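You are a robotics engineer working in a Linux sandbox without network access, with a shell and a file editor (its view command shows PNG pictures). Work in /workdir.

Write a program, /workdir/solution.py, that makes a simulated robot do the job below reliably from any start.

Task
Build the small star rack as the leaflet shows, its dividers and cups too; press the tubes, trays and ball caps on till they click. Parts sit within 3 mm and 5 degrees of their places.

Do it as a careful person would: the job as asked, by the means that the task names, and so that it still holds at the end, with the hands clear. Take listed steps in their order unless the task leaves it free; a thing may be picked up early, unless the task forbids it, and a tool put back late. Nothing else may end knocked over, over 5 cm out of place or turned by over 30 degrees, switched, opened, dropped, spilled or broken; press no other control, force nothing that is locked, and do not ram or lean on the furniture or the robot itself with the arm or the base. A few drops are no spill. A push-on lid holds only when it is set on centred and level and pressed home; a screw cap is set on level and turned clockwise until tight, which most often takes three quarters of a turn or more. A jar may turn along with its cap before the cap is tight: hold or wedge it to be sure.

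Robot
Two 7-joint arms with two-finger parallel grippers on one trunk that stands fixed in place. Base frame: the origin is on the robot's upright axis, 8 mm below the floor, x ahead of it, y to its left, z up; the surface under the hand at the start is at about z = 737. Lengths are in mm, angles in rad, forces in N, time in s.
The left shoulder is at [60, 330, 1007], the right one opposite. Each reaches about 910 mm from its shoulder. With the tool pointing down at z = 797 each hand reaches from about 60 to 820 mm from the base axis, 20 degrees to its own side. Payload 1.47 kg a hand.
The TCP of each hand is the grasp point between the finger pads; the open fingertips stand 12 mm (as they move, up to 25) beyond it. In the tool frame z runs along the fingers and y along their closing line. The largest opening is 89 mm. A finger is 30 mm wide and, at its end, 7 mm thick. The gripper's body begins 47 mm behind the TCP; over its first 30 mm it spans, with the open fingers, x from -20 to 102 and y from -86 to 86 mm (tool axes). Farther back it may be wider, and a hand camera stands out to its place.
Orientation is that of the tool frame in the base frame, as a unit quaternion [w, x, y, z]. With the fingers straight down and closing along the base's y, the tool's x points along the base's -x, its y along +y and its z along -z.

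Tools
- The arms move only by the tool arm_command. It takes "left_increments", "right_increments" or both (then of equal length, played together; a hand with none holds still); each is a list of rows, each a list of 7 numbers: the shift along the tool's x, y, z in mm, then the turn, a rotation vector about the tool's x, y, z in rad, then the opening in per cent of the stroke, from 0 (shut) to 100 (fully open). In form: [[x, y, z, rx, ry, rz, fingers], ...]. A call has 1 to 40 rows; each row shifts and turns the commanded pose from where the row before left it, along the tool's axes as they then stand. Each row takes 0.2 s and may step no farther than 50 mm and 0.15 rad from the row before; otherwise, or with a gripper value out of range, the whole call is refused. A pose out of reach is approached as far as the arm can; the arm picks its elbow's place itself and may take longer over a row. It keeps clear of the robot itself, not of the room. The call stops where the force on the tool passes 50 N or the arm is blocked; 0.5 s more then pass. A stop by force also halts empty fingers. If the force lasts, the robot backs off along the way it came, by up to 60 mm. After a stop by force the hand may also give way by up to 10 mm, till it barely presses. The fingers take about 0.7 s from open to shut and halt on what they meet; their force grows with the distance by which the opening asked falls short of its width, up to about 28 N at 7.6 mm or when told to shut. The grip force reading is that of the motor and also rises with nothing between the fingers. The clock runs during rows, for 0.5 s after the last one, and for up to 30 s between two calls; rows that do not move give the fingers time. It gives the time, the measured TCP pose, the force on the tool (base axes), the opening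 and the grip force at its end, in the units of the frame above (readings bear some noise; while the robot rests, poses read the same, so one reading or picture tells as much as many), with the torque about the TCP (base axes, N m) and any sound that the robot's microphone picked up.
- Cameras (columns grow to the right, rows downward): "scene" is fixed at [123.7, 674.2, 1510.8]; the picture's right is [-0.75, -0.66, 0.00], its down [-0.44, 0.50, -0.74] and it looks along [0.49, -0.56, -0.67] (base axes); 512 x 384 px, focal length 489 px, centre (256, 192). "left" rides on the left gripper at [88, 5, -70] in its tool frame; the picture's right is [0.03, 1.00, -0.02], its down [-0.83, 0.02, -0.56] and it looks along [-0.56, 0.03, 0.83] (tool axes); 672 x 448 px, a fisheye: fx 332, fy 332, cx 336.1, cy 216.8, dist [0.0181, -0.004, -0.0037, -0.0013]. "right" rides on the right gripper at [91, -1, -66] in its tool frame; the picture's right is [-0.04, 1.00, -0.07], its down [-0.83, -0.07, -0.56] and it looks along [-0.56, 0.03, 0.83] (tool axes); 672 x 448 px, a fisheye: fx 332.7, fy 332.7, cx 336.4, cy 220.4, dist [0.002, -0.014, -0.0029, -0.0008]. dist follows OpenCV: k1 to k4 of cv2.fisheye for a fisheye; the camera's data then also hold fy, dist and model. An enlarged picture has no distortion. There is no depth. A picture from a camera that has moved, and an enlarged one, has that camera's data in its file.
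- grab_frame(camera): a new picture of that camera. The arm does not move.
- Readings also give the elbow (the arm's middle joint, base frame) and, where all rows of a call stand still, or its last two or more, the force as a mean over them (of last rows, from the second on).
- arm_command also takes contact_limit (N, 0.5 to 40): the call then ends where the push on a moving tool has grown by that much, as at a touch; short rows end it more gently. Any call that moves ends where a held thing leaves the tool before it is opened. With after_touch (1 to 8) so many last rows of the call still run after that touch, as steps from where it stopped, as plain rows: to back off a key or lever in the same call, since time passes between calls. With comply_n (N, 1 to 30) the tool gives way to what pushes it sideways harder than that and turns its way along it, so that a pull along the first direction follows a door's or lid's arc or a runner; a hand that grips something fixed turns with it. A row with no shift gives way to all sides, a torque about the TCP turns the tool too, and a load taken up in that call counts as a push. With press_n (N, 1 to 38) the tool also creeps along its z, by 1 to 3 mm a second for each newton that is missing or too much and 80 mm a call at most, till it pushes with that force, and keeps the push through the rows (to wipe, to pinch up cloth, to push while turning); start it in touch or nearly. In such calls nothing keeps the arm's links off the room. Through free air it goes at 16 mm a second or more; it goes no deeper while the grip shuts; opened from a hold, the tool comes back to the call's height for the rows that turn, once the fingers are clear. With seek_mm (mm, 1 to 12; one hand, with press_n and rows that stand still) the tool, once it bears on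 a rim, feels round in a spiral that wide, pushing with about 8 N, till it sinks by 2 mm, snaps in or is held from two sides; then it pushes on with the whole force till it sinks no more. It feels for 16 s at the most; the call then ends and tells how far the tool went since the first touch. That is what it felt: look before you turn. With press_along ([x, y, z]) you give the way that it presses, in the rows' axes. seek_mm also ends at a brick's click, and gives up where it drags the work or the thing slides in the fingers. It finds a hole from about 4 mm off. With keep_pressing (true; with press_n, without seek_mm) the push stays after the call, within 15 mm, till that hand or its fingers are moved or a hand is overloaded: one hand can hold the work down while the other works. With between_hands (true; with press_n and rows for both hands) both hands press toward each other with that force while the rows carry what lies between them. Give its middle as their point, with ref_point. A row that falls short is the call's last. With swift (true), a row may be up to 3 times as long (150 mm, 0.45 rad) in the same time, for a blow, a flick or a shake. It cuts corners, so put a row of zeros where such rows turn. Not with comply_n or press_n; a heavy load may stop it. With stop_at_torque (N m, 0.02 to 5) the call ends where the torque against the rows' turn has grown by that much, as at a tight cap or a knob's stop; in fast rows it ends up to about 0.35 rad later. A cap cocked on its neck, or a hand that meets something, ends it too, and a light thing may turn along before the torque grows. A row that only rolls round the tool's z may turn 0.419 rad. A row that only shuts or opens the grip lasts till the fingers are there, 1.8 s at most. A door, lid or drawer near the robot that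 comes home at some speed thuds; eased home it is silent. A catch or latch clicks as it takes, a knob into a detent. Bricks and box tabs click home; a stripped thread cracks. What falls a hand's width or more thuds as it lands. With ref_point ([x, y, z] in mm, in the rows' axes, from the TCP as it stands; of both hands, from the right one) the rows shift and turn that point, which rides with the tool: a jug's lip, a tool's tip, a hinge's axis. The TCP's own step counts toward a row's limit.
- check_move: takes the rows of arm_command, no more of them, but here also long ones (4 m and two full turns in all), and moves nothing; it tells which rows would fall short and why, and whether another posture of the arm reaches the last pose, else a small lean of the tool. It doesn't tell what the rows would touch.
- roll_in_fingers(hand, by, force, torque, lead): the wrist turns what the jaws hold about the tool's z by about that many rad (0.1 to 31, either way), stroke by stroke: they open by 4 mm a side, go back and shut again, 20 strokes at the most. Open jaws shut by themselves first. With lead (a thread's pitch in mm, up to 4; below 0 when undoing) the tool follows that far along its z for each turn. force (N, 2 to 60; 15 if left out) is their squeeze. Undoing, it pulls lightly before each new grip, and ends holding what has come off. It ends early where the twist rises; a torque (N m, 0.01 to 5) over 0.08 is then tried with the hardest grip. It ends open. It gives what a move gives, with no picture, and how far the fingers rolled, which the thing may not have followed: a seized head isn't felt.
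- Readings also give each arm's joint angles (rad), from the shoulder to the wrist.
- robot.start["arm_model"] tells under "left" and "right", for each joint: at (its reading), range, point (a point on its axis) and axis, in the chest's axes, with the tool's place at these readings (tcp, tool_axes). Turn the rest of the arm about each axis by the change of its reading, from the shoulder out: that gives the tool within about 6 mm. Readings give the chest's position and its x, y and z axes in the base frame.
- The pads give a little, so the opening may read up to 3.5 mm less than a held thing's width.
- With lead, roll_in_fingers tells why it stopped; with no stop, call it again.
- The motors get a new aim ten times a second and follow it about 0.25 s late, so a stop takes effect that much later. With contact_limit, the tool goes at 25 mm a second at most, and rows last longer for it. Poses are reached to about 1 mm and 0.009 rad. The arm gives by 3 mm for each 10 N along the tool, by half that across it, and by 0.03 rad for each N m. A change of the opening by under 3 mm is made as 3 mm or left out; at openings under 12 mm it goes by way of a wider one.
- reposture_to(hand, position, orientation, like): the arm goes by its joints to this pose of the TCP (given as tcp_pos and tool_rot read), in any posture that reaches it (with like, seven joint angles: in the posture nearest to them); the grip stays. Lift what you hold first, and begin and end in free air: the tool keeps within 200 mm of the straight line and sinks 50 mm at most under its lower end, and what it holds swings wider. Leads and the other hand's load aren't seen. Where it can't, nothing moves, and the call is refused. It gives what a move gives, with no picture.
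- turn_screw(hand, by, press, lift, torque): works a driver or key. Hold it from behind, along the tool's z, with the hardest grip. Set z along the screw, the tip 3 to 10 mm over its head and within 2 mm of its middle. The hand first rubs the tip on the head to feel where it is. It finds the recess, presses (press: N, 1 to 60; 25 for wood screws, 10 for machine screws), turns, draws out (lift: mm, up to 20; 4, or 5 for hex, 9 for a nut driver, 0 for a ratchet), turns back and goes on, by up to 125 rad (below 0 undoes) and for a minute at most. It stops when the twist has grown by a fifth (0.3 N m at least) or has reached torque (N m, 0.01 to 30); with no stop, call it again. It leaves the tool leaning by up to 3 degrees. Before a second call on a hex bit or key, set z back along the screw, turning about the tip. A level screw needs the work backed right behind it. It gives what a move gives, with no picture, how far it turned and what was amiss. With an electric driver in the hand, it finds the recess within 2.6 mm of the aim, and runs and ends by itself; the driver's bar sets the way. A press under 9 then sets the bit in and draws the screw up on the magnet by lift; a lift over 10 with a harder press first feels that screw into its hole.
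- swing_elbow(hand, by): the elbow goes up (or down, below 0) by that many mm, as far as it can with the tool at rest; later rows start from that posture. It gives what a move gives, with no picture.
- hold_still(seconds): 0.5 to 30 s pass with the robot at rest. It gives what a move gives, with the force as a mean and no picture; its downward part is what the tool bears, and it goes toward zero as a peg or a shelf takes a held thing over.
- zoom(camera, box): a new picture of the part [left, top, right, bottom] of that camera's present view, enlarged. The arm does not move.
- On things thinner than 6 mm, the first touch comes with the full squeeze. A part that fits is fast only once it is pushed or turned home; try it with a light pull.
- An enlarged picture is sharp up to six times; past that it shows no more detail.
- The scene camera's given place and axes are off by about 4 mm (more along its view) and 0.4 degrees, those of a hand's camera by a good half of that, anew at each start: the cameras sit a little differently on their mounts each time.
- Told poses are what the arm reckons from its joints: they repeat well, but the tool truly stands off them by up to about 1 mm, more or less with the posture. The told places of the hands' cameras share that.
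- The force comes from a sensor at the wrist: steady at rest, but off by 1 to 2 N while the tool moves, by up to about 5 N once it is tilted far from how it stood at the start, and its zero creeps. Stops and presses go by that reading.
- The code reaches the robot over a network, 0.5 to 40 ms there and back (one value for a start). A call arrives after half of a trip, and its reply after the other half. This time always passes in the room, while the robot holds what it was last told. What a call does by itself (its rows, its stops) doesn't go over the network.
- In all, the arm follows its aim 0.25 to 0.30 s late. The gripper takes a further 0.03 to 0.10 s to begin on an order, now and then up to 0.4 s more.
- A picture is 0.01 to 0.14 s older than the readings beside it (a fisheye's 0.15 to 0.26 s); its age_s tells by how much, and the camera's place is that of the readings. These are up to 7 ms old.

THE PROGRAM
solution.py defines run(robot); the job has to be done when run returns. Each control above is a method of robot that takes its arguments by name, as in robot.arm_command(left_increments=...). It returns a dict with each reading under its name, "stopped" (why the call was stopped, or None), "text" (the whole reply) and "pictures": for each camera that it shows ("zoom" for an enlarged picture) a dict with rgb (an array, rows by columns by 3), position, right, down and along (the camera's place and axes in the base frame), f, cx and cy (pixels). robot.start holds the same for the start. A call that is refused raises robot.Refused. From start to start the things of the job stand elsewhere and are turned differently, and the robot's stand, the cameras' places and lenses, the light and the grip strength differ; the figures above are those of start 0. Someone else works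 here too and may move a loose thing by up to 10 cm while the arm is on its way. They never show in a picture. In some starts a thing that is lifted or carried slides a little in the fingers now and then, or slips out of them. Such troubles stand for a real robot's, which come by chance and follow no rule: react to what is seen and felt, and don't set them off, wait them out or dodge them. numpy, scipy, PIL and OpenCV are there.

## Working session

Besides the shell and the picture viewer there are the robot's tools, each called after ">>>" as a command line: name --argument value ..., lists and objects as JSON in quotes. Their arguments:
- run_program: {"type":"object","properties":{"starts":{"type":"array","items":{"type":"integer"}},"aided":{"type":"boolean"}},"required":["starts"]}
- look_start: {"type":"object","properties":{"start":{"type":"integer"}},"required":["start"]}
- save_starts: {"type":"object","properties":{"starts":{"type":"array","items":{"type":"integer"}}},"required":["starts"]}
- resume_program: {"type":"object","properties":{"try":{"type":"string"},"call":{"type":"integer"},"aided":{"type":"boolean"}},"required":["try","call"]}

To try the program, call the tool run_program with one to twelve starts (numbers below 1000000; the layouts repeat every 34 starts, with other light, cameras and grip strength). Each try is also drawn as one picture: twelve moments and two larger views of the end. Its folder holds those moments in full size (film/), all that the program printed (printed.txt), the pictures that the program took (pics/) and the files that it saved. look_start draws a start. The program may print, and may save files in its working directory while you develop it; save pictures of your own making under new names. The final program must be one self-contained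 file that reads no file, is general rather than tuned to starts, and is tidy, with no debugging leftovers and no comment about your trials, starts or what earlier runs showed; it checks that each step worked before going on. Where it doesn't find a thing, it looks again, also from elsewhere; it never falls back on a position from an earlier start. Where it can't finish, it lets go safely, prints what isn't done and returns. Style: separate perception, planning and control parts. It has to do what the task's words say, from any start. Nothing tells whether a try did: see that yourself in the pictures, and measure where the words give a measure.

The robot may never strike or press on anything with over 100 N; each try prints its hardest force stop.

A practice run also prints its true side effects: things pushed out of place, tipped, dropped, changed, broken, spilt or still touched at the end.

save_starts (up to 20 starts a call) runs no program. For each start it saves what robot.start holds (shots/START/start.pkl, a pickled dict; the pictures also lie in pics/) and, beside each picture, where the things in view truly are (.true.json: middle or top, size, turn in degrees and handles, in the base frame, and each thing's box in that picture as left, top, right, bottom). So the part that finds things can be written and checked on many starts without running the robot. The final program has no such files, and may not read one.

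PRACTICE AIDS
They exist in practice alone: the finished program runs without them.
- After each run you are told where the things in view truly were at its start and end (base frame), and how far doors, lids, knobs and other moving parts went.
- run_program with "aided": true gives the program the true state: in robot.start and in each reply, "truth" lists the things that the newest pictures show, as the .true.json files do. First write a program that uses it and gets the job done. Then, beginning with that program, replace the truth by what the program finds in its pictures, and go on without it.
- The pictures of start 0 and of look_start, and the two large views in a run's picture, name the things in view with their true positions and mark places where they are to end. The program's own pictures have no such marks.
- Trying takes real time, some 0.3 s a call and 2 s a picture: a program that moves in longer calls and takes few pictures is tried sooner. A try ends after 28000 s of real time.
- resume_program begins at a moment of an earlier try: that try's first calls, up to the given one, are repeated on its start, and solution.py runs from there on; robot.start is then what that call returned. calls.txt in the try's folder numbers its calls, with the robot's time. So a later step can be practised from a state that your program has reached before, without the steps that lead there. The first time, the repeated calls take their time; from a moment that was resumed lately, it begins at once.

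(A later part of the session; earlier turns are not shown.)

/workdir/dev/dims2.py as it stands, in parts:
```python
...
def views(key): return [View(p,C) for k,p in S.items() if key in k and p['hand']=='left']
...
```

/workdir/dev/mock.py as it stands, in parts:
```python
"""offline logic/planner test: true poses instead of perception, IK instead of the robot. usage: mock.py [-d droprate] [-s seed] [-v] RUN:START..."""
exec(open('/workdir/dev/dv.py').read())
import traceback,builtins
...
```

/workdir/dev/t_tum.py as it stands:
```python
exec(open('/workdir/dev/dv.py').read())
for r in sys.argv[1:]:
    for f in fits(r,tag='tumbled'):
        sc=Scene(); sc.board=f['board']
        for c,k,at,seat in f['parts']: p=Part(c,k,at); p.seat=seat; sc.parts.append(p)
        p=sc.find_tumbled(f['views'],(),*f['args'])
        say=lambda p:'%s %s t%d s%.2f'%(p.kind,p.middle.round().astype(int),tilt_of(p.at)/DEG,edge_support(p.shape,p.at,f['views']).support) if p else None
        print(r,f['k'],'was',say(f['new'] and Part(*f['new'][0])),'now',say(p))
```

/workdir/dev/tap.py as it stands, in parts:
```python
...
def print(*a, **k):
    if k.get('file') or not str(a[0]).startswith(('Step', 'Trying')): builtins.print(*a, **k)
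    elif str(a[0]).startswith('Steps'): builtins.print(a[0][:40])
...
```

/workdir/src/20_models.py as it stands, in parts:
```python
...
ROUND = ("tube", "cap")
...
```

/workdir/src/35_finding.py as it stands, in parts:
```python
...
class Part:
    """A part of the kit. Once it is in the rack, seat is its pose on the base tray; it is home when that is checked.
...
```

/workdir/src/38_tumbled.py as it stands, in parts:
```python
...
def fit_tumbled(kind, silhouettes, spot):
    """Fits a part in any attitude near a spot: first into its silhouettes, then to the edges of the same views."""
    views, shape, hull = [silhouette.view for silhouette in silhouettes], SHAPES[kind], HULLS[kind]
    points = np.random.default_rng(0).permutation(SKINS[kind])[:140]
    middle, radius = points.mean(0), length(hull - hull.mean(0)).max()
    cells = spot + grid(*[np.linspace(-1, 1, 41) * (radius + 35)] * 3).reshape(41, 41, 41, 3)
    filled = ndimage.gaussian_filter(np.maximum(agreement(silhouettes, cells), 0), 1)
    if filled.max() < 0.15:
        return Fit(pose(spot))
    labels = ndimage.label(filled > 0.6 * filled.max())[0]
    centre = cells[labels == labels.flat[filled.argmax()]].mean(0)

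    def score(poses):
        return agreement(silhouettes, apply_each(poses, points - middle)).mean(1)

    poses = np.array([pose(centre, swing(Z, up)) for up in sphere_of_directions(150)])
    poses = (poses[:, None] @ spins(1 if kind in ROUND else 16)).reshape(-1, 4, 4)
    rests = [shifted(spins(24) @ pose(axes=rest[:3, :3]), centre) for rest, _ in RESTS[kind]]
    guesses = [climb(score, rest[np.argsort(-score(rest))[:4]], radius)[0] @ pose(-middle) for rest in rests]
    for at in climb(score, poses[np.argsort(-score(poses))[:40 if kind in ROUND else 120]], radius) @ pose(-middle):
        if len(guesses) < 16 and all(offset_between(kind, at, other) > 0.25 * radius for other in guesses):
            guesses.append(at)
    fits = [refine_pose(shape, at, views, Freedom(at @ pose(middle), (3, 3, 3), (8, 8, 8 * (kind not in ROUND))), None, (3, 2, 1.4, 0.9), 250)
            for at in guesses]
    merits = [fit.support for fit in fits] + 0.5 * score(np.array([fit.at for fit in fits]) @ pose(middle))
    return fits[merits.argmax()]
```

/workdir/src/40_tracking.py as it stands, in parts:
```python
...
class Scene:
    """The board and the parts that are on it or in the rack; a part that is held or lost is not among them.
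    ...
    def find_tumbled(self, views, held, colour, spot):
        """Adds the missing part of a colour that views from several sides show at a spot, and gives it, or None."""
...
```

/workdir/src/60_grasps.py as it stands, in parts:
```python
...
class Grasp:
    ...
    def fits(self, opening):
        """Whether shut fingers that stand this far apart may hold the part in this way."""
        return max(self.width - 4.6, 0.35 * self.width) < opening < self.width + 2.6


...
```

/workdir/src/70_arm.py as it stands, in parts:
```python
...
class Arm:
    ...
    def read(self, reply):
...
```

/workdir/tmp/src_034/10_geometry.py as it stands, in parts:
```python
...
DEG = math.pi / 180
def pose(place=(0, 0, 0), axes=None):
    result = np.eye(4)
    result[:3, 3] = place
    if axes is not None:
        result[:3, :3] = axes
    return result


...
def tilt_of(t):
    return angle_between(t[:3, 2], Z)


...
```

```bash
cd /workdir && cat src/35_finding.py
```

```text
# ======================================================================================
# PERCEPTION: finding the board and the parts in pictures from above
# ======================================================================================

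def trust(view, points, pixels):
    """How much a view counts at each point: most from nearby and from straight above."""
    way = view.eye - points
    return sample(view.open_pixels(), pixels) * (np.maximum(way[..., 2], 0) * 300 / np.sum(way * way, -1)) ** 2


LIGHT_AND_HUES = np.array([(1, 1, 1), (7, -7, 0), (0, 7, -7)]).T / 3


def find_board(views):
    """The board's pose, from the rim of its top, all round which the colour changes in the same way."""
    xs, ys = np.arange(100, 940, 4.0), np.arange(-740, 740, 4.0)
    points = grid(xs, ys, [BOARD_GUESS]).reshape(len(xs), len(ys), 3)
    rise, total = 0.0, 0.03
    for view in views:
        pixels = view.project(points)
        weight = cv2.erode(trust(view, points, pixels), np.ones((5, 5)))[..., None]
        colours = cv2.GaussianBlur(np.log(sample(view.tones, pixels)) @ LIGHT_AND_HUES, (0, 0), 1)
        slope = np.concatenate(np.gradient(colours, axis=(0, 1)), -1)
        rise, total = rise + weight * slope / (length(slope)[..., None] + 0.015), total + weight
    rise = cv2.GaussianBlur((rise / total).astype(np.float32), (0, 0), 1)
    rim, inward, yaws = BOARD.points[::2], np.cross(Z, BOARD.tangents[::2]), steps(16, 1) * DEG
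    rows, columns = slice(55, 155), slice(120, 250)
    scores = np.zeros((len(yaws), *points[rows, columns].shape))
    for score, yaw in zip(scores, yaws):
        for (i, j, _), (a, b, _) in zip(np.rint(rim @ turn(Z * yaw).T / 4).astype(int), inward @ turn(Z * yaw).T):
            window = np.roll(rise, (-i, -j), (0, 1))[rows, columns]
            score += a * window[..., :3] + b * window[..., 3:]
    scores, best = length(scores), Fit(None)
    for k, i, j in sorted(np.argwhere(scores == ndimage.maximum_filter(scores, 7)), key=lambda peak: -scores[tuple(peak)])[:6]:
        at = level_pose(*points[rows, columns][i, j], yaws[k])
        at = search_pose(BOARD, at, views, at, (6, 6, 16), (0, 0, 0.8), 2.0)
        fit = refine_pose(BOARD, at, views, Freedom(at, [4, 4, 4], [0, 0, 1]), reaches=(4, 3, 2, 1.5))
        best = fit if fit.support > best.support + 0.08 else best
    return best


HUES = {"purple": (-25, 24), "pink": (24, 75), "orange": (72, 180), "yellow": (140, 210)}
CUES = ["purple", "pink", "orange", "yellow", "blue", "white"]
CELL, LAYER = 2.0, 4.0
TIPPED = turn(Y * 90 * DEG)

# The ways that each kind may rest on a floor, its middle over the origin, and after what turn each looks the same.
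RESTS = {
    "tray": [(pose(), 180)],
    "tube": [(pose(), 0), (pose((-35, 0, TUBE_RADIUS), TIPPED), 180)],
    "cap": [(pose(), 0), (pose((-14, 0, 8.3), turn(Y * 83 * DEG)), 360)],
    "divider": [(pose(), 180), (pose((-18, 0, 1.55), TIPPED), 360)],
    "cup": [(pose(), 180), (pose((-23, 0, 19), TIPPED), 360), (pose((0, 23, 28), turn(X * 90 * DEG)), 360)],
}
# Points of each kind that show its colour from most sides.
PROBES = {
    "tray": np.vstack([grid([-88, 88], [-60, -30, 0, 30, 60], [42]), grid([-50, 0, 50], [-60, 60], [42]), grid([-60, 60], [-35, 35], [14])]),
    "tube": np.vstack([Shape().ring(0, 0, 69.5, 6.8, 8).points, grid([0], [0], [5, 20, 35, 50, 62])]),
    "cap": np.vstack([Shape().ring(0, 0, BALL_HEIGHT, 7, 6).points, Shape().ring(0, 0, 3, 5.5, 4).points, grid([0], [0], [10, 24])]),
    "divider": np.vstack([grid([0], [-53, -35, 0, 35, 53], [4, 26]), grid([0], [-10, 10], [39])]),
    "cup": np.vstack([grid([-16, 16], [-24, 0, 24], [4, 42]), grid([0], [-26, 26], [42])]),
}


class Part:
    """A part of the kit. Once it is in the rack, seat is its pose on the base tray; it is home when that is checked.

    A loose one is doubtful till it has been seen well, examined once seen from close by, and studied if from all sides."""

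    def __init__(self, colour, kind, at):
        self.colour, self.kind, self.sort, self.at, self.shape = colour, kind, (colour, kind), at, SHAPES[kind]
        self.seat, self.home = None, False
        self.doubtful = self.examined = self.studied = self.waits = False

    def __str__(self):
        return f"{self.colour} {self.kind}"

    @property
    def middle(self):
        return apply(self.at, PROBES[self.kind].mean(0))


def colour_cues(view, board):
    """For each pixel, how much it looks like each colour of the kit; colours are taken against the board's."""
    if view.cues is not None:
        return view.cues
    logs = np.log(cv2.GaussianBlur(view.rgb.astype(np.float32), (0, 0), 0.9) + 6)
    points = apply(board, grid(steps(170, 6), steps(395, 6), [0]))
    pixels = view.project(points)
    weights = trust(view, points, pixels)
    if not weights.any():
        return None
    wood = sample(logs, pixels[weights > 0.15 * weights.max()])
    reference = np.median(wood, 0)
    for _ in range(3):
        off = (wood - reference).std(1)
        reference = np.median(wood[off <= 1.2 * np.median(off)], 0)
    red, green, blue = np.moveaxis(logs - reference, -1, 0)
    hue, chroma = np.arctan2(red - green, blue - green) / DEG, np.hypot(red - green, blue - green)
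    cues = {name: np.clip(((high - low) / 2 - np.abs(wrap(hue - (low + high) / 2, 360))) / 6 + 0.7, 0, 1)
            * np.clip((chroma - 0.12) / (0.4 if name in ("yellow", "orange") else 0.25), 0, 1) for name, (low, high) in HUES.items()}
    reddish = np.clip((red - green - 0.17) / 0.12, 0, 1)
    cues["orange"], cues["yellow"] = cues["orange"] * reddish, cues["yellow"] * (1 - reddish)
    cues["blue"] = np.clip((blue - red - 0.5) / 0.35, 0, 1) * np.clip((green - red - 0.08) / 0.15, 0, 1)
    cues["white"] = (np.clip((1.12 * blue - 0.68 * red - 0.08 * green - 0.06) / 0.28, 0, 1) * (1 - cues["blue"])
                     * np.clip((0.1 + green - red) / 0.08, 0, 1) * np.clip((green + 0.6) / 0.3, 0, 1))
    view.cues = np.stack([cues[name] for name in CUES], -1).astype(np.float32)
    return view.cues


FAR = 1e4
LEAST_AREA = {"cap": 150, "tube": 250, "divider": 250, "cup": 700, "tray": 4000}


def depth_map(view, parts):
    """For each pixel, how far away the nearest of some parts is."""
    depth = np.full(view.size[::-1], FAR, np.float32)
    for part in parts:
        points = apply(part.at, SKINS[part.kind])
        pixels = view.project(points)
        inside = view.holds(pixels)
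        columns, rows = np.rint(pixels[inside]).astype(int).T
        np.minimum.at(depth, (rows, columns), length(points[inside] - view.eye).astype(np.float32))
    return cv2.erode(depth, np.ones((3, 3)))


class Silhouette:
    """For each pixel of a view a vote: 1 for a colour that no known part accounts for, -1 for another colour."""

    def __init__(self, view, board, colour, known):
        self.view, self.board, self.depth = view.mask(known), board, depth_map(view, known)
        alike = cv2.erode(depth_map(view, [part for part in known if part.colour == colour]), np.ones((5, 5))) < FAR
        cues = colour_cues(view, board)
        votes = 0 if cues is None else np.minimum(3 * cues[..., CUES.index(colour)] - 1, 1)
        self.votes = (votes * view.open_pixels() * ~alike).astype(np.float32)

    def votes_on(self, points):
        pixels = self.view.project(points)
        in_front = length(points - self.view.eye) < sample(self.depth, pixels, cv2.INTER_NEAREST) + 4
        return sample(self.votes, pixels) * in_front * self.view.holds(pixels)

    def tally(self, part):
        """The votes within a part's outline, and those of a band round it."""
        depth = depth_map(self.view, [part])
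        away = cv2.distanceTransform((depth == FAR).astype(np.uint8), cv2.DIST_L2, 3)
        within = (cv2.dilate(away, np.ones((3, 3))) == 0) & (depth < self.depth + 4)
        band = (away > 1.5) & (away < 3 + 4 * self.view.scale(part.middle))
        return [self.votes[pixels & (self.votes != 0)] for pixels in (within, band)]

    def patches(self, least):
        """Where the colour covers at least so many square mm of the table or the trays, and not far more; the largest first."""
        labels, count = ndimage.label(cv2.morphologyEx(self.votes, cv2.MORPH_OPEN, np.ones((3, 3))) > 0.2)
        found = []
        for (rows, columns) in ndimage.value_indices(labels, ignore_value=0).values():
            rays = self.view.rays(np.c_[columns, rows])
            reach = np.minimum(self.depth[rows, columns], (self.view.eye[2] - self.board[2, 3]) / np.maximum(-rays[:, 2], 1e-3))
            spot = np.median(self.view.eye + (reach[:, None] - 10) * rays, 0)
            area = np.sum((reach / self.view.focal[0]) ** 2)
            if least < area < 40 * least and on_bare_table(apply(inverse(self.board), spot)):
                found.append((area, spot))
        return [spot for _, spot in sorted(found, key=lambda pair: -pair[0])]


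def contrast(silhouettes, part):
    """How well a part's colour fills its outline and ends there; at most 1, and below 0 where it is a mere patch of colour."""
    within, band = (np.concatenate(votes) for votes in zip(*[silhouette.tally(part) for silhouette in silhouettes]))
    return (np.sum(within + 1) - 20) / (2 * len(within) + 20) - 2.5 * np.sum(np.maximum(band, 0)) / (len(band) + 1)


def off_board(board, points):
    """How far points are outside the board's outline; below 0 inside."""
    return (np.abs((points[..., :2] - board[:2, 3]) @ board[:2, :2]) - BOARD_HALF).max(-1)


def on_bare_table(local):
    """Whether points, in the board's frame, are over the table and away from the leaflet and the things at its ends."""
    x, y = local[..., 0], local[..., 1]
    return (-x < BOARD_HALF[0] + 55) & (x < BOARD_HALF[0] + np.where(y > 50, 35, 220)) & (np.abs(y) < BOARD_HALF[1] + 150)


class Overhead:
    """Colour cues of several views, brought together in level layers over a window of the table."""

    def __init__(self, views, board, middle, half):
        self.board, self.layers = board, {}
        self.cues = [(view, cues) for view in views for cues in [colour_cues(view, board)] if cues is not None]
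        self.xs, self.ys = (np.arange(m - h, m + h, CELL) for m, h in zip(middle, half))
        self.cells = grid(self.xs, self.ys).reshape(len(self.xs), len(self.ys), 2)

    def layer(self, height):
        """The mean cues at about a height, from 0 to 255: colours by rows by columns."""
        level = round((height - self.board[2, 3]) / LAYER)
        if level not in self.layers:
            size = self.cells.shape[1::-1]
            xs, ys = (cv2.resize(self.cells[..., k], (size[0] // 5, size[1] // 5)) for k in (0, 1))
            points = np.dstack([xs, ys, np.full_like(xs, self.board[2, 3] + level * LAYER)])
            total, weights = 0.0, 0.02
            for view, cues in self.cues:
                pixels = view.project(points).astype(np.float32)
                weight = cv2.resize(trust(view, points, pixels).astype(np.float32), size)[..., None]
                pixels = cv2.resize(pixels, size)
                seen = np.dstack([cv2.remap(np.ascontiguousarray(half), pixels, None, cv2.INTER_LINEAR) for half in np.dsplit(cues, 2)])
                total, weights = total + weight * seen, weights + weight
            self.layers[level] = np.ascontiguousarray(np.moveaxis(255 * total / weights + 0.5, -1, 0), np.uint8)
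        return self.layers[level]

    def mean_cue(self, colour, points):
        """For each cell, the mean cue at these points, taken from that cell."""
        total = np.zeros(self.cells.shape[:2], np.uint16)
        rows, columns = total.shape
        for x, y, z in points:
            i, j = round(x / CELL), round(y / CELL)
            total[max(-i, 0):rows - max(i, 0), max(-j, 0):columns - max(j, 0)] += \
                self.layer(z)[CUES.index(colour), max(i, 0):rows + min(i, 0), max(j, 0):columns + min(j, 0)]
        return total / np.float32(255 * len(points))

    def propose(self, colour, kind, floors, count):
        """The likeliest poses of a kind on some floors, each a height with the cells where it is the floor."""
        found = []
        for (rest, period), (height, where) in itertools.product(RESTS[kind], floors):
            inside = apply(shifted(rest, Z * height), PROBES[kind])
            half = np.abs(inside[:, :2]).max(0) + (20 if kind == "tray" else 10)
            around = np.array(rounded_rectangle(*half, half.min() * 0.6, Z * inside[:, 2].mean()))[::2 if period == 0 else 1]
            yaws = np.arange(0, max(period, 1), min(30, 280 / half.max())) * DEG
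            best, which = np.full(self.cells.shape[:2], -1.0, np.float32), np.zeros(self.cells.shape[:2], int)
            for k, yaw in enumerate(yaws):
                score = self.mean_cue(colour, inside @ turn(Z * yaw).T) - 0.7 * self.mean_cue(colour, around @ turn(Z * yaw).T)
                which[score > best] = k
                best = np.maximum(best, score)
            peaks = (best == ndimage.maximum_filter(best, 2 * round(min(half.min(), 25) / CELL / 1.3) + 1)) & (best > 0.12) & where
            found += [(best[i, j], level_pose(*self.cells[i, j], height, yaws[which[i, j]]) @ rest)
                      for i, j in sorted(np.argwhere(peaks), key=lambda cell: -best[tuple(cell)])[:count]]
        return sorted(found, key=lambda pair: -pair[0])


def best_views(views, point, count=4):
    weights = [float(trust(view, point, view.project(point))) for view in views]
    return [views[k] for k in np.argsort(weights)[::-1][:count] if weights[k] > 0.12 * max(weights)]


def spun(at, centre, yaw):
    """A pose turned about the upright through a point."""
    return level_pose(*centre, yaw) @ shifted(at, -centre)


def fit_resting(kind, at, views, reach, turned=True):
    """Fits a part that rests on a floor near a guess; with turned, also the ways round that look much the same."""
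    shape, middle = SHAPES[kind], apply(at, PROBES[kind].mean(0))
    upright = tilt_of(at) < 0.3
    round_ = upright and kind in ROUND
    ways = {"tray": 2, "cup": 2, "cap": 1 if upright else 6}.get(kind, 1) if turned or kind == "tray" else 1
    slack = 0 if round_ else {"tray": 4, "divider": 6, "cup": 12, "tube": 10, "cap": 30}[kind]
    step = max(0.6, 1.1 / max(view.scale(middle) for view in views))
    fits = []
    for way in range(ways):
        guess = at @ spins(2)[way] if kind == "tray" else spun(at, middle, 2 * math.pi * way / ways)
        guess = search_pose(shape, guess, views, pose(middle), (reach, reach, 0), (0, 0, slack), step * (1.6 if kind == "tray" else 1))
        if kind == "tray":
            guess = search_pose(shape, guess, views, pose(middle), (2, 2, 6), (4, 4, 0), 1.6 * step)
        free = Freedom(pose(middle), (3, 3, 3 if kind == "tray" else 0.5), (2, 2, 2) if kind == "tray" else (0.2, 0.2, slack))
        fits.append(refine_pose(shape, guess, views, free, reaches=(2 * step, 1.2 * step, 0.7 * step), most=400))
    return max(fits, key=lambda fit: fit.support)


def clashes(part, others):
    """Whether a part would fill room that another one takes."""
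    return any(length(part.middle - other.middle) < 200
               and (other.shape.distance(apply(inverse(other.at) @ part.at, PROBES[part.kind])) < 0.5).mean() > 0.15 for other in others)


def find_parts(overhead, colour, kind, count, known, floors, mirages=()):
    """Up to so many parts of one colour and kind that are not known yet, nor where a mirage of that colour was."""
    views, rated = [view.mask(known) for view, _ in overhead.cues], []
    silhouette = functools.lru_cache(lambda view: Silhouette(view, overhead.board, colour, known))
    for score, at in overhead.propose(colour, kind, floors, 2 * count + 3 + len(mirages)):
        part = Part(colour, kind, at)
        near = best_views(views, part.middle)
        if not near or clashes(part, known) or (kind == "tray" and any(merit > 1.3 for merit, _ in rated)):
            continue
        fit = fit_resting(kind, at, near, 6)
        part.at = fit.at
        if fit.support > 0.38 and fit.count > 40 and all(other.colour != colour or length(other.middle - part.middle) > 25 for other in mirages):
            clarity, outside = contrast(map(silhouette, near), part), off_board(overhead.board, part.middle) * (kind != "tray")
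            usual = tilt_of(fit.at) < 0.3 or kind == "cap"
            merit = fit.support + 0.4 * score + 0.5 * clarity + 0.15 * usual - 0.2 * (len(near) < 2) - 0.2 * np.clip(outside / 60, 0, 1)
            part.doubtful = merit < 1.15 or outside > 22 or len(near) < 2 or not usual
            if merit > 0.8 and clarity > (-0.1 if len(near) > 2 and outside <= 0 else 0.15):
                rated.append((merit, part))
    found = []
    for _, part in sorted(rated, key=lambda pair: -pair[0]):
        if len(found) < count and not clashes(part, known + found):
            found.append(part)
    return found
```

```bash
cd /workdir && cat src/80_job.py
```

```text
# ======================================================================================
# THE JOB
# ======================================================================================

SPARE_TRIES = 12


class Job:
    def __init__(self, robot):
        self.scene = Scene()
        self.hands, self.site = Hands(robot, self.scene), None

    def open_seats(self, step):
        taken = [part.seat[:3, 3] for part in self.scene.built if step.takes(part)]
        return [seat for seat in step.seats if all(length(seat[:3, 3] - place) > 10 for place in taken)]

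    def done(self, step):
        return not self.open_seats(step) and all(part.home for part in self.scene.built if step.takes(part))

    def steps_for(self, part):
        """The steps still to be done that take such a part."""
        return [step for step in LEAFLET if step.takes(part) and not self.done(step)]

    def is_due(self, part):
        """Whether a part may go on the rack now."""
        return bool(self.scene.built) and next(step for step in LEAFLET if not self.done(step)).takes(part)

    def goal_for(self, part):
        """The next place in the rack that takes such a part."""
        return (self.scene.rack if self.scene.built else self.site) @ self.open_seats(self.steps_for(part)[0])[0]

    def candidates(self, step):
        """The loose parts that a step may take next, first those that have fallen on the rack; missing ones are looked for."""
        scene, hands = self.scene, self.hands
        hands.search(scene.missing, 3)
        hands.search(lambda: [] if any(map(step.takes, scene.loose)) else [(step.colour, step.kind)])
        parts = list(filter(step.takes, scene.loose))
        if not parts:
            raise Trouble(f"no {step.colour} {step.kind} is to be found")
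        return [part for part in parts if scene.bears(part)] or [part for part in parts if not part.waits] or parts

    def relay(self, part, later=None):
        """Moves a loose part to a spot from where it can go to the rack, also in a later terrain; tells whether it could."""
        hands = self.hands
        rest = plan_relay(hands.arms, self.scene, part, self.goal_for(part), later)
        arm = hands.pick_up(part, rest, open_grasps) if rest is not None or later is None else None
        if arm:
            self.put_aside(arm, rest)
        return bool(arm)

    def put_aside(self, arm, rest=None):
        """Puts a load down at a resting pose, or wherever there is room."""
        hands = self.hands
        if rest is None or plan_put(arm, hands.terrain(), rest) is None:
            rest = plan_unload(hands.arms, arm, self.scene, self.goal_for(arm.load.part))
        if rest is None:
            raise NoRoom(f"there is no room to put the {arm.load.part} down")
        hands.set_down(arm, rest)

    def make_room(self, part):
        """Frees a part that no hand can get at: takes a neighbour away, slides the rack away, or drags the part itself.

        While there are others of its kind, and it is not on the rack, it just waits till the board is emptier."""
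        scene, hands = self.scene, self.hands
        on_rack = scene.bears(part)
        if not on_rack and any(other is not part and str(other) == str(part) and not other.waits for other in scene.loose):
            part.waits = True
            raise Trouble(f"the {part} is hard to get at")
        blocker = find_blocker(hands.arms, scene, part)
        if blocker and self.relay(blocker, hands.terrain(blocker).fenced(part.middle, 70)):
            return
        if not (scene.built and not on_rack and hands.shove_rack(part)) and not hands.drag(part):
            hands.lose(part)
            raise Trouble(f"no hand can get at the {part}")

    def fetch(self, part, goal):
        """Takes a part for a goal, by way of the other hand or of stopovers if need be, and gives the arm that holds it."""
        hands = self.hands
        for _ in range(6):
            if tilt_of(part.at) > 0.5 and not part.examined:
                hands.examine(hands.view_of(part.middle, 210), part)
            arm = hands.pick_up(part, goal)
            if arm is None and part.kind == "divider":
                giver = hands.pick_up(part, None, giving_grasps)
                arm = giver and hands.hand_over(giver, goal)
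            if arm:
                return arm
            if not self.relay(part):
                self.make_room(part)
        raise Trouble(f"the {part} can't be brought to its place")

    def terrain_before(self, step, rack):
        """The terrain as it will be when the last part of a step is fetched."""
        steps_done = LEAFLET[:LEAFLET.index(step) + 1]
        built = [Part(done.colour, done.kind, rack @ seat) for done in steps_done[:-1] for seat in done.seats]
        later = [part for part in self.scene.loose if not step.takes(part) and any(other.takes(part) for other in LEAFLET[len(steps_done):])]
        return Terrain(self.scene.board, built + later)

    def clear_round(self, rack, base):
        """Moves away the parts that are in the way of the rack, or that it would shut in as it grows."""
        for part in self.scene.loose:
            gap = outside_rack(rack[None], apply(part.at, HULLS[part.kind]))[0]
            if part is not base and part in self.scene.parts and gap < (8 if part.kind == "divider" and base else 130):
                step = self.steps_for(part)[0]
                later = self.terrain_before(step, rack)
                if gap < 8 or not any(stays_in_reach(self.hands.arms, part, rack @ seat, later) for seat in step.seats):
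                    try:
                        self.relay(part, later)
                    except Trouble as trouble:
                        self.recover(trouble)

    def lay_base(self, step):
        """Puts the base tray where the rack can be built."""
        hands, base = self.hands, self.candidates(step)[0]
        site = self.site = choose_site(hands.arms, self.scene, base)
        if gap_between(site, base.at)[0] > 0:
            self.clear_round(site, base)
            arm = self.fetch(base, site)
            hands.set_down(arm, site)
            hands.examine(arm, base)
        base.seat, base.home = pose(), True

    def bring_part(self, step):
        """Brings a loose part to an open seat of a step, unless one has fallen into such a seat, and gives it."""
        scene, hands = self.scene, self.hands
        if step.kind == "tube" and len(self.open_seats(step)) == len(step.seats):
            self.clear_round(scene.rack, None)
        parts, seats = self.candidates(step), self.open_seats(step)
        for part, seat in itertools.product(parts, seats):
            if offset_between(part.kind, scene.rack @ seat, part.at) < SEATED:
                part.at, part.seat = scene.rack @ seat, seat
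                return part
        laters = [self.terrain_before(later, scene.rack) for later in self.steps_for(parts[0])[1:]]
        i, j = choose_pair(hands.arms, scene, parts, [scene.rack @ seat for seat in seats], laters)
        hands.seat(self.fetch(parts[i], scene.rack @ seats[j]), seats[j])
        return parts[i]

    def add_part(self, step):
        """Builds one more part of a step in: the one that is half done or in a hand, or else a loose one."""
        scene, hands = self.scene, self.hands
        holder = next((arm for arm in hands.arms if arm.load), None)
        if holder:
            hands.seat(holder, min(self.open_seats(step), key=lambda seat: plan_put(holder, hands.terrain(), scene.rack @ seat) is None))
            return
        part = next((part for part in scene.built if not part.home), None) or self.bring_part(step)
        if not part.home:
            hands.finish(part)

    def recover(self, trouble):
        """Gets the hands clear after a trouble, and empty too, unless it is only the rack that has moved."""
        hands = self.hands
        if isinstance(trouble, Slipped):
            self.scene.expect(trouble.part, trouble.where)
        for arm in hands.arms:
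            if arm.busy:
                hands.lift_clear(arm)
        for arm in hands.arms:
            if arm.load and not (isinstance(trouble, (RackMoved, NoRoom)) and self.is_due(arm.load.part)):
                self.put_aside(arm)

    def persist(self, action, done):
        """Repeats an action till done() holds, and recovers from a few troubles on the way."""
        trouble, spare = None, SPARE_TRIES
        while trouble or not done():
            try:
                if trouble:
                    self.recover(trouble)
                    trouble = None
                else:
                    action()
            except Trouble as new:
                trouble, spare = new, spare - 1
                if spare < 0:
                    raise
                print(f"Trying again: {new}.")

    def build(self):
        self.persist(self.hands.survey, lambda: self.scene.parts)
        for step in LEAFLET:
            action = self.lay_base if step is LEAFLET[0] else self.add_part
            self.persist(functools.partial(action, step), functools.partial(self.done, step))

    def leave(self):
        """Puts down whatever is still held, and takes both hands away."""
        hands = self.hands
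        for arm in sorted(hands.arms, key=lambda arm: not arm.busy):
            for action in (hands.abandon_load, hands.rest, hands.lift_clear, hands.rest):
                try:
                    action(arm)
                except Trouble as trouble:
                    print(f"While leaving: {trouble}.")


def run(robot):
    job = Job(robot)
    try:
        job.build()
    except Trouble as trouble:
        print(f"Stopped: {trouble}.")
    finally:
        job.leave()
    undone = [f"{number} ({step.colour} {step.kind})" for number, step in enumerate(LEAFLET, 1) if not job.done(step)]
    print("Steps not done: " + ", ".join(undone) if undone else "The rack is built.")
```

```bash
cd /workdir && cat src/75_skills.py
```

```text
# ======================================================================================
# CONTROL: looking, taking, putting and pressing
# ======================================================================================

# Half the width (mm) of an enlarged picture of each kind, and how far over its seat each first meets the rack.
CLOSE_UP = {"tray": 125, "divider": 75, "tube": 48, "cap": 32, "cup": 55}
ENTRY = {"tray": PEG, "divider": RIM - FLOOR_TOP, "tube": PEG, "cap": PEG, "cup": 16.0}
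HOVER = 16.0
# The force (N) under which the chamfers guide each kind in, and where to aim, try after try, if they don't:
# along the pads, where the hand's camera is least sure, and across them.
GUIDING = {"tray": 7.0, "divider": 4.0, "tube": 10.0, "cap": 10.0, "cup": 4.0}
NUDGES = [(0, 0), (0, 0), (1.4, 0), (-1.4, 0), (0, 1), (0, -1), (0, 0), (3, 0), (-3, 0), (0, 0)]
# Where to press each push fit, one spot after the other till it clicks.
PRESS_SPOTS = {"tray": [(x, y, FLOOR_TOP) for x, y in ((0, 0), (25, 0), (-25, 0), (0, 18), (0, -18))],
               "tube": [Z * TUBE_LENGTH] * 3, "cap": [Z * (BALL_HEIGHT + BALL_RADIUS)] * 3}
TOUCH, PRESS = 4.0, (14.0, 23.0, 31.0, 37.0, 42.0)


class Hands:
    """Both arms at work on a scene; one works while the other rests."""

    def __init__(self, robot, scene):
        self.scene = scene
        self.arms = [Arm(robot, side) for side in ("left", "right")]
        self.searches = 0

    @property
    def loads(self):
        return [arm.load.part for arm in self.arms if arm.load]

    def terrain(self, without=None):
        return Terrain(self.scene.board, self.scene.others(without))

    def other(self, arm):
        return self.arms[arm is self.arms[0]]

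    def rest(self, arm):
        if arm.busy:
            arm.follow(plan_route(arm, self.terrain(), arm.rest))
            if abs(arm.joints[2]) > 0.8:
                arm.unwind()
            if not arm.load and arm.asked < STROKE:
                arm.set_opening(STROKE)
            arm.busy = False

    def travel(self, arm, goal, opening=None, alone=True):
        """Brings a hand to a goal; an arm that can't get there, or winds itself up, starts anew from its rest pose."""
        if alone:
            self.rest(self.other(arm))
        for again in (False, True):
            if again:
                self.rest(arm)
            route = plan_route(arm, self.terrain(), goal, opening)
            if len(route) < 4 or arm.can_follow(route):
                arm.busy = True
                if opening is not None:
                    arm.asked = opening
                arm.follow(route)
                if again or len(route) < 4 or not arm.wound:
                    return
        raise arm.failure(goal, "can't get to where it should go")

    def lift_clear(self, arm, least=0.0):
        """Goes straight up till the fingers, and what they hold, are over everything near them."""
        points = finger_points(round(arm.opening))
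        if arm.load:
            points = np.vstack([points, apply(arm.load.held, HULLS[arm.load.part.kind])])
        rise = max(self.terrain().rise_in_transit(apply(arm.aim, points), 6) + 5, least)
        if rise > 1:
            arm.move(shifted(arm.aim, Z * min(rise, 90)), 9)

    def view_of(self, target, distance, way=-Z, spin=None):
        """Brings a camera to where it sees a target, from farther off if there is no room, and gives that arm."""
        try:
            arm, tool = plan_look(self.arms, self.terrain(), target, distance, way, spin)
        except Trouble:
            if distance > 450:
                raise
            return self.view_of(target, distance + 50, way, spin)
        self.travel(arm, tool, None if arm.load else STROKE)
        return arm

    def survey(self):
        """Looks over the whole table, if need be once more from elsewhere, and finds the board and the parts."""
        spots = [(370, 340), (590, 360), (590, 120), (370, 110), (370, -110), (590, -120), (590, -360), (370, -340)]
        views = [self.view_of(np.array((x, y, BOARD_GUESS)), 360, spin=math.pi).look() for x, y in spots]
        board = find_board(views)
        if board.support < 0.6:
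            views += [self.view_of(np.array((1.3 * x - 140, 1.2 * y, BOARD_GUESS)), 300).look() for x, y in spots[::-1]]
            board = find_board(views)
        if board.support < SURE:
            raise Trouble("the board is not to be seen")
        self.scene.board = shifted(board.at, Z * 1.5)
        self.scene.find(views)
        if not self.scene.parts:
            raise Trouble("no part is to be seen")
        self.scene.level_board()
        for view in views:
            self.scene.rule_out(view, view.eye)
        self.search(self.scene.missing, 6)

    def hidden_share(self, spot, way, parts):
        """How much of the ground round a spot some parts hide from a camera that looks along a way."""
        blockers = Shape()
        for part in parts:
            blockers.add_solids(part.shape, part.at)
        return blockers.hides(spot + grid(steps(24, 12), steps(24, 12), [0]), spot - 300 * way).mean()

    def study(self, colour, spot):
        """Looks at a spot from several sides for a missing part of a colour; gives that part, or None."""
        ways = [-Z] + [unit((math.cos(side), math.sin(side), -1.3)) for side in np.arange(8) * math.pi / 4]
        views = []
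        for _ in range(4):
            def cost(way):
                overlap = sum(max(0.9 - angle_between(way, spot - view.eye), 0) for view in views)
                return overlap + self.hidden_share(spot, way, self.scene.parts)

            ways.sort(key=cost)
            views.append(self.view_of(spot, 340 if (colour, "tray") in KIT else 240, ways.pop(0)).look())
        return self.scene.find_tumbled(views, self.loads, colour, spot)

    def lose(self, part):
        """Gives up what is known of a part, and studies its spot afresh."""
        self.scene.forget(part)
        self.study(part.colour, part.middle)

    def clear_doubts(self):
        """Looks from close by at the parts that have not been seen well."""
        for part in self.scene.loose:
            if part.doubtful and part in self.scene.parts:
                try:
                    arm = self.view_of(part.middle, 300 if part.kind == "tray" else 210)
                except Trouble:
                    self.scene.forget(part)
                    raise
                self.inspect(arm, part)

    def search(self, lacking, most=12):
        """Looks for the sorts that lacking() names, each time where they are likeliest, till it names none."""
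        scene, views, studied = self.scene, [], []
        self.clear_doubts()
        while lacking() and len(views) < most:
            spot, self.searches = scene.likeliest_spot(lacking()), self.searches + 1
            ways = [-Z] + [unit((math.cos(side), math.sin(side), -1.3)) for side in self.searches + np.arange(6)]
            way = min(ways, key=lambda way: self.hidden_share(spot, way, scene.built))
            if scene.built and len(views) == 2:
                spot, way = scene.top_tray.middle, -Z
            try:
                views.append(self.view_of(spot, 330 if len(views) % 3 < 2 else 250, way).look())
            except Trouble:
                views.append(self.view_of((spot + scene.board[:3, 3]) / 2, 380, way).look())
            scene.rule_out(views[-1], spot)
            scene.find(views[-8:], self.loads, spot, (230, 280))
            self.clear_doubts()
            for colour, place in scene.sightings(views[-1], self.loads):
                wanted = any(colour == other for other, _ in lacking())
                if wanted and len(studied) < 5 and all(length(place - other) > 45 for other in studied):
                    studied.append(place)
                    self.study(colour, place)

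    def inspect(self, arm, part):
        """Fits a loose part from close by, and tells whether it lies as it seemed to; its neighbours are checked too."""
        scene, wide = self.scene, arm.look()
        scene.forget_moved(wide, part)
        close = wide if part.kind == "tray" else arm.look(part.middle, CLOSE_UP[part.kind] + 6)
        if scene.refit(part, close) and (not part.doubtful or scene.stands_out(part, wide)):
            part.doubtful = False
            if scene.missing(self.loads):
                scene.find([wide], self.loads, part.middle, (200, 200))
            return True
        scene.forget(part)
        for colour, place in scene.sightings(wide, self.loads):
            if colour == part.colour and length((place - part.middle)[:2]) < CLOSE_UP[part.kind] and self.study(colour, place):
                break
        return False

    def examine(self, arm, part):
        if not self.inspect(arm, part):
            raise Trouble(f"the {part} does not lie as it seemed to")

    def lined_up(self, view):
        """A list with the view, shifted so that the top tray stands where it is known to; empty if that tray is not seen."""
        tray = self.scene.top_tray
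        return [view] if register(view.mask(self.scene.others(tray) + self.loads), tray.shape, tray.at) else []

    def side_views(self, arm, target, radius):
        """What the resting arm sees of a target at the rack."""
        view = self.other(arm).look(target, radius)
        view.hand.add_solids(hand_shape(arm.opening, arm.mount), arm.at)
        return self.lined_up(view)

    def look_at_load(self, arm, at_rack=False):
        """Measures how the hand holds its load and, at the rack, where that stands; tells whether the load was seen.

        The hand's own camera sees a divider edge-on, and a cap from the side if it leans, so there the other arm helps."""
        load, part = arm.load, arm.load.part
        if arm.opening < arm.asked + 0.35 * min(load.grasp.width, 3):
            raise Slipped(arm)
        if part.kind == "cap" and arm.opening < 2 * SLEEVE_RADIUS - 3:
            load.lodge(arm.opening)
            return False
        part.at = arm.at @ load.held
        views = [arm.look()] + ([arm.look(part.middle - 8 * Z, CLOSE_UP[part.kind] + 6)] if part.kind in ROUND else [])
        if at_rack:
            self.see_rack(arm, views)
        fit = fit_held(load, [view.mask(self.scene.parts) for view in views])
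        if at_rack and (fit.support < SURE or part.kind == "divider" or (part.kind == "cap" and arm.at[2, 0] < -0.45)):
            views[1:1] = self.side_views(arm, part.middle - 15 * Z, 70 if part.kind in ROUND else 100)
            fit = fit_held(load, [view.mask(self.scene.parts) for view in views])
        edge_on = part.kind == "divider" and load.grasp.width < SHOULDER and len(views) < 2
        if fit.support > SURE and not edge_on:
            load.held = inverse(views[0].tool) @ fit.at
        part.at = arm.at @ load.held
        return fit.support > SURE

    def grip(self, pick, part, origin):
        """Shuts the fingers on a part; as they reach farther when they shut, tips on the floor shut no more than need be."""
        arm = pick.arm
        arm.set_opening(pick.grasp.width - 9 if pick.grasp.by_the_tips else 0)
        arm.load = Load(part, pick.grasp, inverse(pick.tool) @ part.at, origin)
        if not pick.grasp.fits(arm.opening):
            slipped = Slipped(arm)
            arm.failures.append(pick.tool)
            arm.set_opening(min(max(pick.grasp.opening, arm.opening + 4), STROKE))
            raise slipped

    def pull_free(self, arm):
        """Lifts a load off gently, as the board would come along with one that is wedged; that is levered out."""
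        start, at = arm.aim, arm.aim @ arm.load.held
        for side, force in ((0, 5), (1, 4), (-1, 4), (1, 7.5), (-1, 7.5)):
            pivot = at @ pose(Y * side * 50)
            tipped = pivot @ pose(axes=turn(X * -side * 11 * DEG)) @ inverse(pivot) @ start
            if not (side and arm.feel(tipped, force)) and not arm.feel(shifted(tipped, Z * 15), force):
                return
            arm.command(arm.line_to(start, 5))
        stuck = arm.failure(start, f"can't get the {arm.load.part} loose")
        self.let_go(arm)
        raise stuck

    def pick_up(self, part, goal, grasps=usual_grasps):
        """Takes a loose part so that it can go to a goal, if there is one, and gives the arm; None if no arm can do that."""
        arm = None
        for _ in range(4):
            terrain = self.terrain(part)
            pick = plan_pick(self.arms, terrain, part, goal, grasps(self.arms, terrain, part))
            if pick is None:
                return None
            fingers = apply(pick.tool, finger_points(round(pick.grasp.opening)))
            over = shifted(pick.tool, Z * max(APPROACH, terrain.top + TUBE_LENGTH + 12 - fingers[:, 2].min()))
            distance, angle = gap_between(pick.arm.aim, over)
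            if pick.arm is arm and distance < 14 and angle < 0.3:
                break
            arm = pick.arm
            self.travel(arm, over, pick.grasp.opening)
            self.examine(arm, part)
        arm = pick.arm
        self.travel(arm, over, pick.grasp.opening)
        part.examined = part.studied = False
        way = [pick.tool @ pose(-Z * 20)] * bool(abs(pick.tool[2, 1]) > 0.15) + [pick.tool]
        if any(arm.feel(tool, TOUCH + 1) > 3.5 for tool in way):
            raise arm.failure(pick.tool, f"met something on its way to the {part}")
        if pick.grasp.by_the_tips and not arm.stopped:
            arm.feel(shifted(pick.tool, -Z * 5), TOUCH - 1, 1.5)
        self.scene.parts.remove(part)
        self.grip(pick, part, part.at)
        self.pull_free(arm)
        self.lift_clear(arm)
        self.look_at_load(arm)
        if part.kind == "cap" and (safer := plan_retreat(arm, self.terrain(), self.scene.board)) is not None:
            self.travel(arm, safer)
        return arm

    def drag(self, part):
        """Slides a part, under shut fingertips, to where it has more room; tells whether there was a way to."""
        plan = plan_drag(self.arms, self.scene, part)
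        if plan is None:
            return False
        arm, tool, move = plan
        self.travel(arm, shifted(tool, Z * (TUBE_LENGTH + 12)), 0)
        if arm.feel(shifted(tool, Z * 5), TOUCH) > 3.5 or not (arm.stopped or arm.feel(shifted(tool, -Z * 6), TOUCH - 1.5, 1.5)):
            raise arm.failure(tool, f"did not come down on the {part}")
        arm.wipe(move, TOUCH)
        self.lift_clear(arm)
        part.at, part.studied = shifted(part.at, move), False
        self.examine(self.view_of(part.middle, 210), part)
        return True

    def shove_rack(self, part):
        """Slides the rack away from a part that lies close to it; tells whether there was a way to."""
        scene, plan = self.scene, plan_shove(self.arms, self.scene, part)
        if plan is None:
            return False
        arm, tool, move = plan
        self.travel(arm, shifted(tool, Z * TUBE_LENGTH), SHOVING_OPENING)
        if arm.feel(tool, TOUCH) > 3.5:
            raise arm.failure(tool, "met something on its way to the rack")
        left = arm.feel(shifted(tool, move + RUN_UP * unit(move)), 3 * TOUCH)
        scene.move_rack(shifted(scene.rack, max(length(move) - left, 0) * unit(move)))
        arm.move(shifted(arm.aim, -2 * RUN_UP * unit(move)))
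        self.lift_clear(arm)
        part.examined = part.studied = False
        arm = self.view_of(scene.top_tray.middle, 280)
        self.see_rack(arm, [arm.look()])
        return True

    def hand_over(self, giver, goal):
        """Has the other hand take a load in such a way that it can go to a goal, and gives that arm."""
        taker, load = self.other(giver), giver.load
        tool, pick = plan_hand_over(giver, taker, self.terrain(), goal)
        self.rest(giver)
        self.travel(taker, pick.tool @ pose(-Z * STAND_OFF), pick.grasp.opening + 6)
        self.travel(giver, tool @ pose(-Z * STAND_OFF), alone=False)
        giver.move(tool)
        before = tool @ load.held
        self.look_at_load(giver)
        pick.tool = load.part.at @ inverse(before) @ pick.tool
        try:
            taker.move(pick.tool @ pose(-Z * APPROACH))
            if taker.feel(pick.tool, TOUCH) > 3.5:
                raise taker.failure(pick.tool, f"met something on its way to the {load.part}")
            self.grip(pick, load.part, load.origin)
            giver.load = None
            giver.set_opening(load.grasp.opening)
        finally:
            for arm in (giver, taker):
                if not arm.load:
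                    arm.move(arm.aim @ pose(-Z * STAND_OFF))
        self.rest(giver)
        return taker

    def carry_over(self, arm, goal, height):
        """Brings the load to a height over a goal."""
        tool = plan_put(arm, self.terrain(), goal)
        if tool is None:
            raise Trouble(f"the {arm.load.part} can't be put down as it is held")
        self.travel(arm, shifted(tool, Z * height))

    def tool_for(self, arm, goal):
        """The tool pose nearest to the present one that puts the load at a goal."""
        load = arm.load
        return nearest_like(load.part.kind, goal, arm.aim @ load.held) @ inverse(load.held)

    def let_go(self, arm):
        """Opens the fingers and rises; the load is then part of the scene again."""
        load, arm.load = arm.load, None
        load.part.at = self.scene.come_to_rest(load.part.kind, arm.at @ load.held)
        self.scene.parts.append(load.part)
        arm.set_opening(load.grasp.opening)
        self.lift_clear(arm)

    def set_down(self, arm, goal):
        """Puts the load down on the board; if it comes to rest early at a second spot too, it is let go there."""
        self.carry_over(arm, goal, TUBE_LENGTH + 14)
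        self.look_at_load(arm)
        tool = self.tool_for(arm, goal)
        arm.move(shifted(tool, Z * (TUBE_LENGTH + 8)))
        if arm.feel(shifted(tool, Z * 5), TOUCH) > 8 and not arm.load.balked:
            arm.load.balked = True
            raise arm.failure(tool, f"met something as it put the {arm.load.part} down")
        if not arm.stopped:
            arm.feel(shifted(tool, -Z * 5), TOUCH - 1.5, 1.5)
        self.let_go(arm)

    def abandon_load(self, arm):
        """Lowers a load, if there is one, till it rests on something, and lets go."""
        if arm.load:
            lowest = apply(arm.aim @ arm.load.held, HULLS[arm.load.part.kind])[:, 2].min()
            arm.busy = True
            arm.feel(shifted(arm.aim, Z * (self.scene.board[2, 3] - BOARD_THICKNESS - lowest)), TOUCH)
            self.let_go(arm)

    def see_rack(self, arm, views, without=None):
        """Fits the rack in an arm's views, and looks for it if it is not there. Behind a held tray, the other arm sees it."""
        scene, screened = self.scene, arm.load and arm.load.part.kind == "tray"
        if not scene.fit_rack(views, self.loads, without) and not (screened and self.side_views(arm, scene.top_tray.middle, 150)):
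            for way in (-Z, (0, 0.6, -1), (0, -0.6, -1)):
                if scene.find_rack(self.view_of(scene.top_tray.middle, 280, way).look()):
                    break
            raise RackMoved("the rack is not where it was")

    def enter(self, arm, tool, slack):
        """Lowers the load from over its seat toward a tool pose, and tells whether it got there but for some slack."""
        kind, clicks = arm.load.part.kind, arm.clicks
        arm.settle(shifted(tool, Z * (ENTRY[kind] + 2.5)))
        arm.feel(shifted(tool, Z * (2.5 if kind == "cap" else -1)), GUIDING[kind], 1.5)
        if arm.clicks > clicks and arm.stopped:
            arm.feel(shifted(tool, -Z), TOUCH, 1.5)
        return arm.clicks > clicks or arm.at[2, 3] - tool[2, 3] < slack

    def seat(self, arm, seat):
        """Lowers the load into its seat in the rack, and lets go."""
        scene, part, clicks = self.scene, arm.load.part, arm.clicks
        height = ENTRY[part.kind] + HOVER
        self.carry_over(arm, scene.rack @ seat, height)
        for count, nudge in enumerate(NUDGES):
            if not self.look_at_load(arm, True):
                raise Trouble(f"the {part} is askew in the hand")
            tool = self.tool_for(arm, scene.rack @ seat)
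            tool = shifted(tool, nudge @ unit(tool[:3, :2].T * (1, 1, 0)))
            distance, angle = gap_between(arm.aim, shifted(tool, Z * height))
            if distance > 8 or angle > 0.09:
                self.carry_over(arm, scene.rack @ seat, height)
            elif self.enter(arm, tool, SEATED + (2.7 if part.kind == "tube" and count else 0.5)):
                break
            else:
                arm.move(shifted(arm.aim, Z * (tool[2, 3] + height - arm.aim[2, 3])), 6)
        else:
            raise Trouble(f"the {part} does not go into its place")
        part.home = arm.clicks > clicks
        if part.kind in ROUND and not part.home:
            if not self.look_at_load(arm) or offset_between(part.kind, scene.rack @ seat, part.at) > 12:
                raise Trouble(f"the {part} has moved in the hand")
        part.seat = seat if part.kind in ROUND else inverse(scene.rack) @ nearest_like(part.kind, scene.rack @ seat, part.at)
        self.let_go(arm)
        scene.move_rack(scene.rack)

    def check_seated(self, part):
        """Looks whether a part sits at its seat; if in doubt, from more sides. One that does not is loose again."""
        arm = max(self.arms, key=lambda arm: arm.busy)
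        scene, views = self.scene, [arm.look()]
        self.see_rack(arm, views, None if part.kind == "tray" else part)
        if part.kind != "tray":
            views += self.side_views(arm, part.middle, 100)
        if scene.is_seated(part, views):
            return
        ways = [side * scene.rack[:3, 0] - 1.3 * Z for side in (1, -1)]
        if not scene.is_seated(part, [view for way in ways for view in self.lined_up(self.view_of(part.middle, 220, way).look())]):
            self.lose(part)
            raise Trouble(f"the {part} did not stay in its place")

    def press(self, part, spot):
        """Presses a spot of a part down with shut fingertips, and tells whether there was a click."""
        arm, tool = plan_press(self.arms, self.terrain(), apply(part.at, spot))
        self.travel(arm, shifted(tool, Z * 15), 0)
        before, clicks = apply(part.at, spot), arm.clicks
        self.see_rack(arm, [arm.look()])
        tool = shifted(tool, apply(part.at, spot) - before)
        arm.move(shifted(tool, Z * 9), 5)
        idle = arm.force
        if arm.feel(shifted(tool, -Z * 6), TOUCH - 1, 2.0):
            arm.bear_down(PRESS, idle)
        arm.move(shifted(tool, Z * 15), 6)
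        return arm.clicks > clicks

    def finish(self, part):
        """Presses a seated part home where it is a push fit; without a click to tell that it is there, it is looked at."""
        for spot in PRESS_SPOTS.get(part.kind, []):
            part.home = self.press(part, spot)
            if part.home:
                return
            self.check_seated(part)
        if part.kind in PRESS_SPOTS:
            print(f"A {part} was pressed and looks to be in its place, but no click was heard.")
        else:
            self.check_seated(part)
        part.home = True
```

```bash
cd /workdir && export OMP_NUM_THREADS=1 && python - <<'E'
import sys; sys.path.insert(0,'dev'); from ed import *
sub(38,'''    merits = [fit.support for fit in fits] + 0.5 * score(np.array([fit.at for fit in fits]) @ pose(middle))
    return fits[merits.argmax()]''','''    merits = [fit.support - 0.12 * (kind not in ROUND and tilt_of(fit.at) > 2.4) for fit in fits]
    return fits[np.argmax(merits + 0.5 * score(np.array([fit.at for fit in fits]) @ pose(middle)))]''')
sub(38,'''first into its silhouettes, then to the edges of the same views."""''','''first into its silhouettes, then to the edges. Upside down is least likely."""''')
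E
ls -d runs/034* runs/031* runs/025* | tr '\n' ' '; time python dev/t_tum.py 34:70 25:3
```

```text
runs/025_start1 runs/025_start11 runs/025_start12 runs/025_start15 runs/025_start2 runs/025_start3 runs/025_start5 runs/025_start7 runs/031_start1 runs/031_start12 runs/031_start15 runs/031_start16 runs/031_start17 runs/031_start18 runs/031_start19 runs/031_start3 runs/031_start39 runs/031_start7 runs/034_start68 runs/034_start70 runs/034_start72 runs/034_start74 runs/034_start75 runs/034_start76 runs/034_start77 runs/034_start78 runs/034_start79 runs/034_start87 34:70 143 was cup [458 325 763] t178 s0.47 now cup [459 324 765] t0 s0.56
34:70 146 was cup [458 325 761] t177 s0.56 now cup [459 324 765] t0 s0.68
34:70 149 was cup [458 325 761] t177 s0.48 now cup [459 324 765] t0 s0.60
34:70 152 was cup [458 325 761] t177 s0.48 now cup [459 324 765] t0 s0.63
34:70 155 was cup [458 324 761] t175 s0.44 now None
34:70 157 was cup [459 324 765] t0 s0.64 now cup [459 324 765] t0 s0.63
25:3 9 was tray [542 -12 765] t0 s0.73 now tray [542 -12 754] t179 s0.77
25:3 110 was None now None
real	0m25.580s
user	0m25.630s
sys	0m0.383s
```

```bash
cd /workdir && export OMP_NUM_THREADS=1 && cat > tmp/t1.py <<'E'
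exec(open('/workdir/dev/dv.py').read())
src=open('/workdir/src/38_tumbled.py').read().replace("    return fits[np.argmax(merits","    sc_=score(np.array([fit.at for fit in fits]) @ pose(middle)); print(kind,[(int(tilt_of(g)/DEG),int(tilt_of(f.at)/DEG),round(float(f.support),2),round(float(s),2)) for g,f,s in zip(guesses,fits,sc_)])\n    return fits[np.argmax(merits")
exec(src)
for r,k in (('25:3',9),('34:70',155)):
    for f in fits(r,tag='tumbled'):
        if f['k']!=k: continue
        sc=Scene(); sc.board=f['board']
        for c,k_,at,seat in f['parts']: p=Part(c,k_,at); p.seat=seat; sc.parts.append(p)
        p=sc.find_tumbled(f['views'],(),*f['args'])
E
python tmp/t1.py
```

```text
tray [(3, 0, 0.58, 0.96), (179, 179, 0.77, 0.96), (10, 10, 0.32, 0.9), (20, 19, 0.29, 0.77), (149, 149, 0.29, 0.66), (10, 10, 0.23, 0.47), (26, 26, 0.23, 0.45), (176, 176, 0.24, 0.46), (14, 15, 0.23, 0.44), (175, 174, 0.19, 0.44), (166, 166, 0.21, 0.44), (13, 13, 0.24, 0.44), (166, 166, 0.21, 0.42), (152, 152, 0.24, 0.41), (173, 174, 0.22, 0.41), (19, 19, 0.21, 0.4)]
cup [(14, 13, 0.39, 0.9), (70, 75, 0.36, 0.81), (98, 95, 0.36, 0.91), (83, 83, 0.32, 0.91), (91, 90, 0.37, 0.92), (86, 86, 0.29, 0.88), (90, 90, 0.28, 0.66), (87, 89, 0.31, 0.86), (89, 89, 0.4, 0.89), (172, 175, 0.49, 0.87), (91, 91, 0.32, 0.88), (83, 85, 0.35, 0.89), (89, 89, 0.29, 0.77), (98, 100, 0.2, 0.83), (93, 94, 0.22, 0.8), (90, 92, 0.27, 0.75)]
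```

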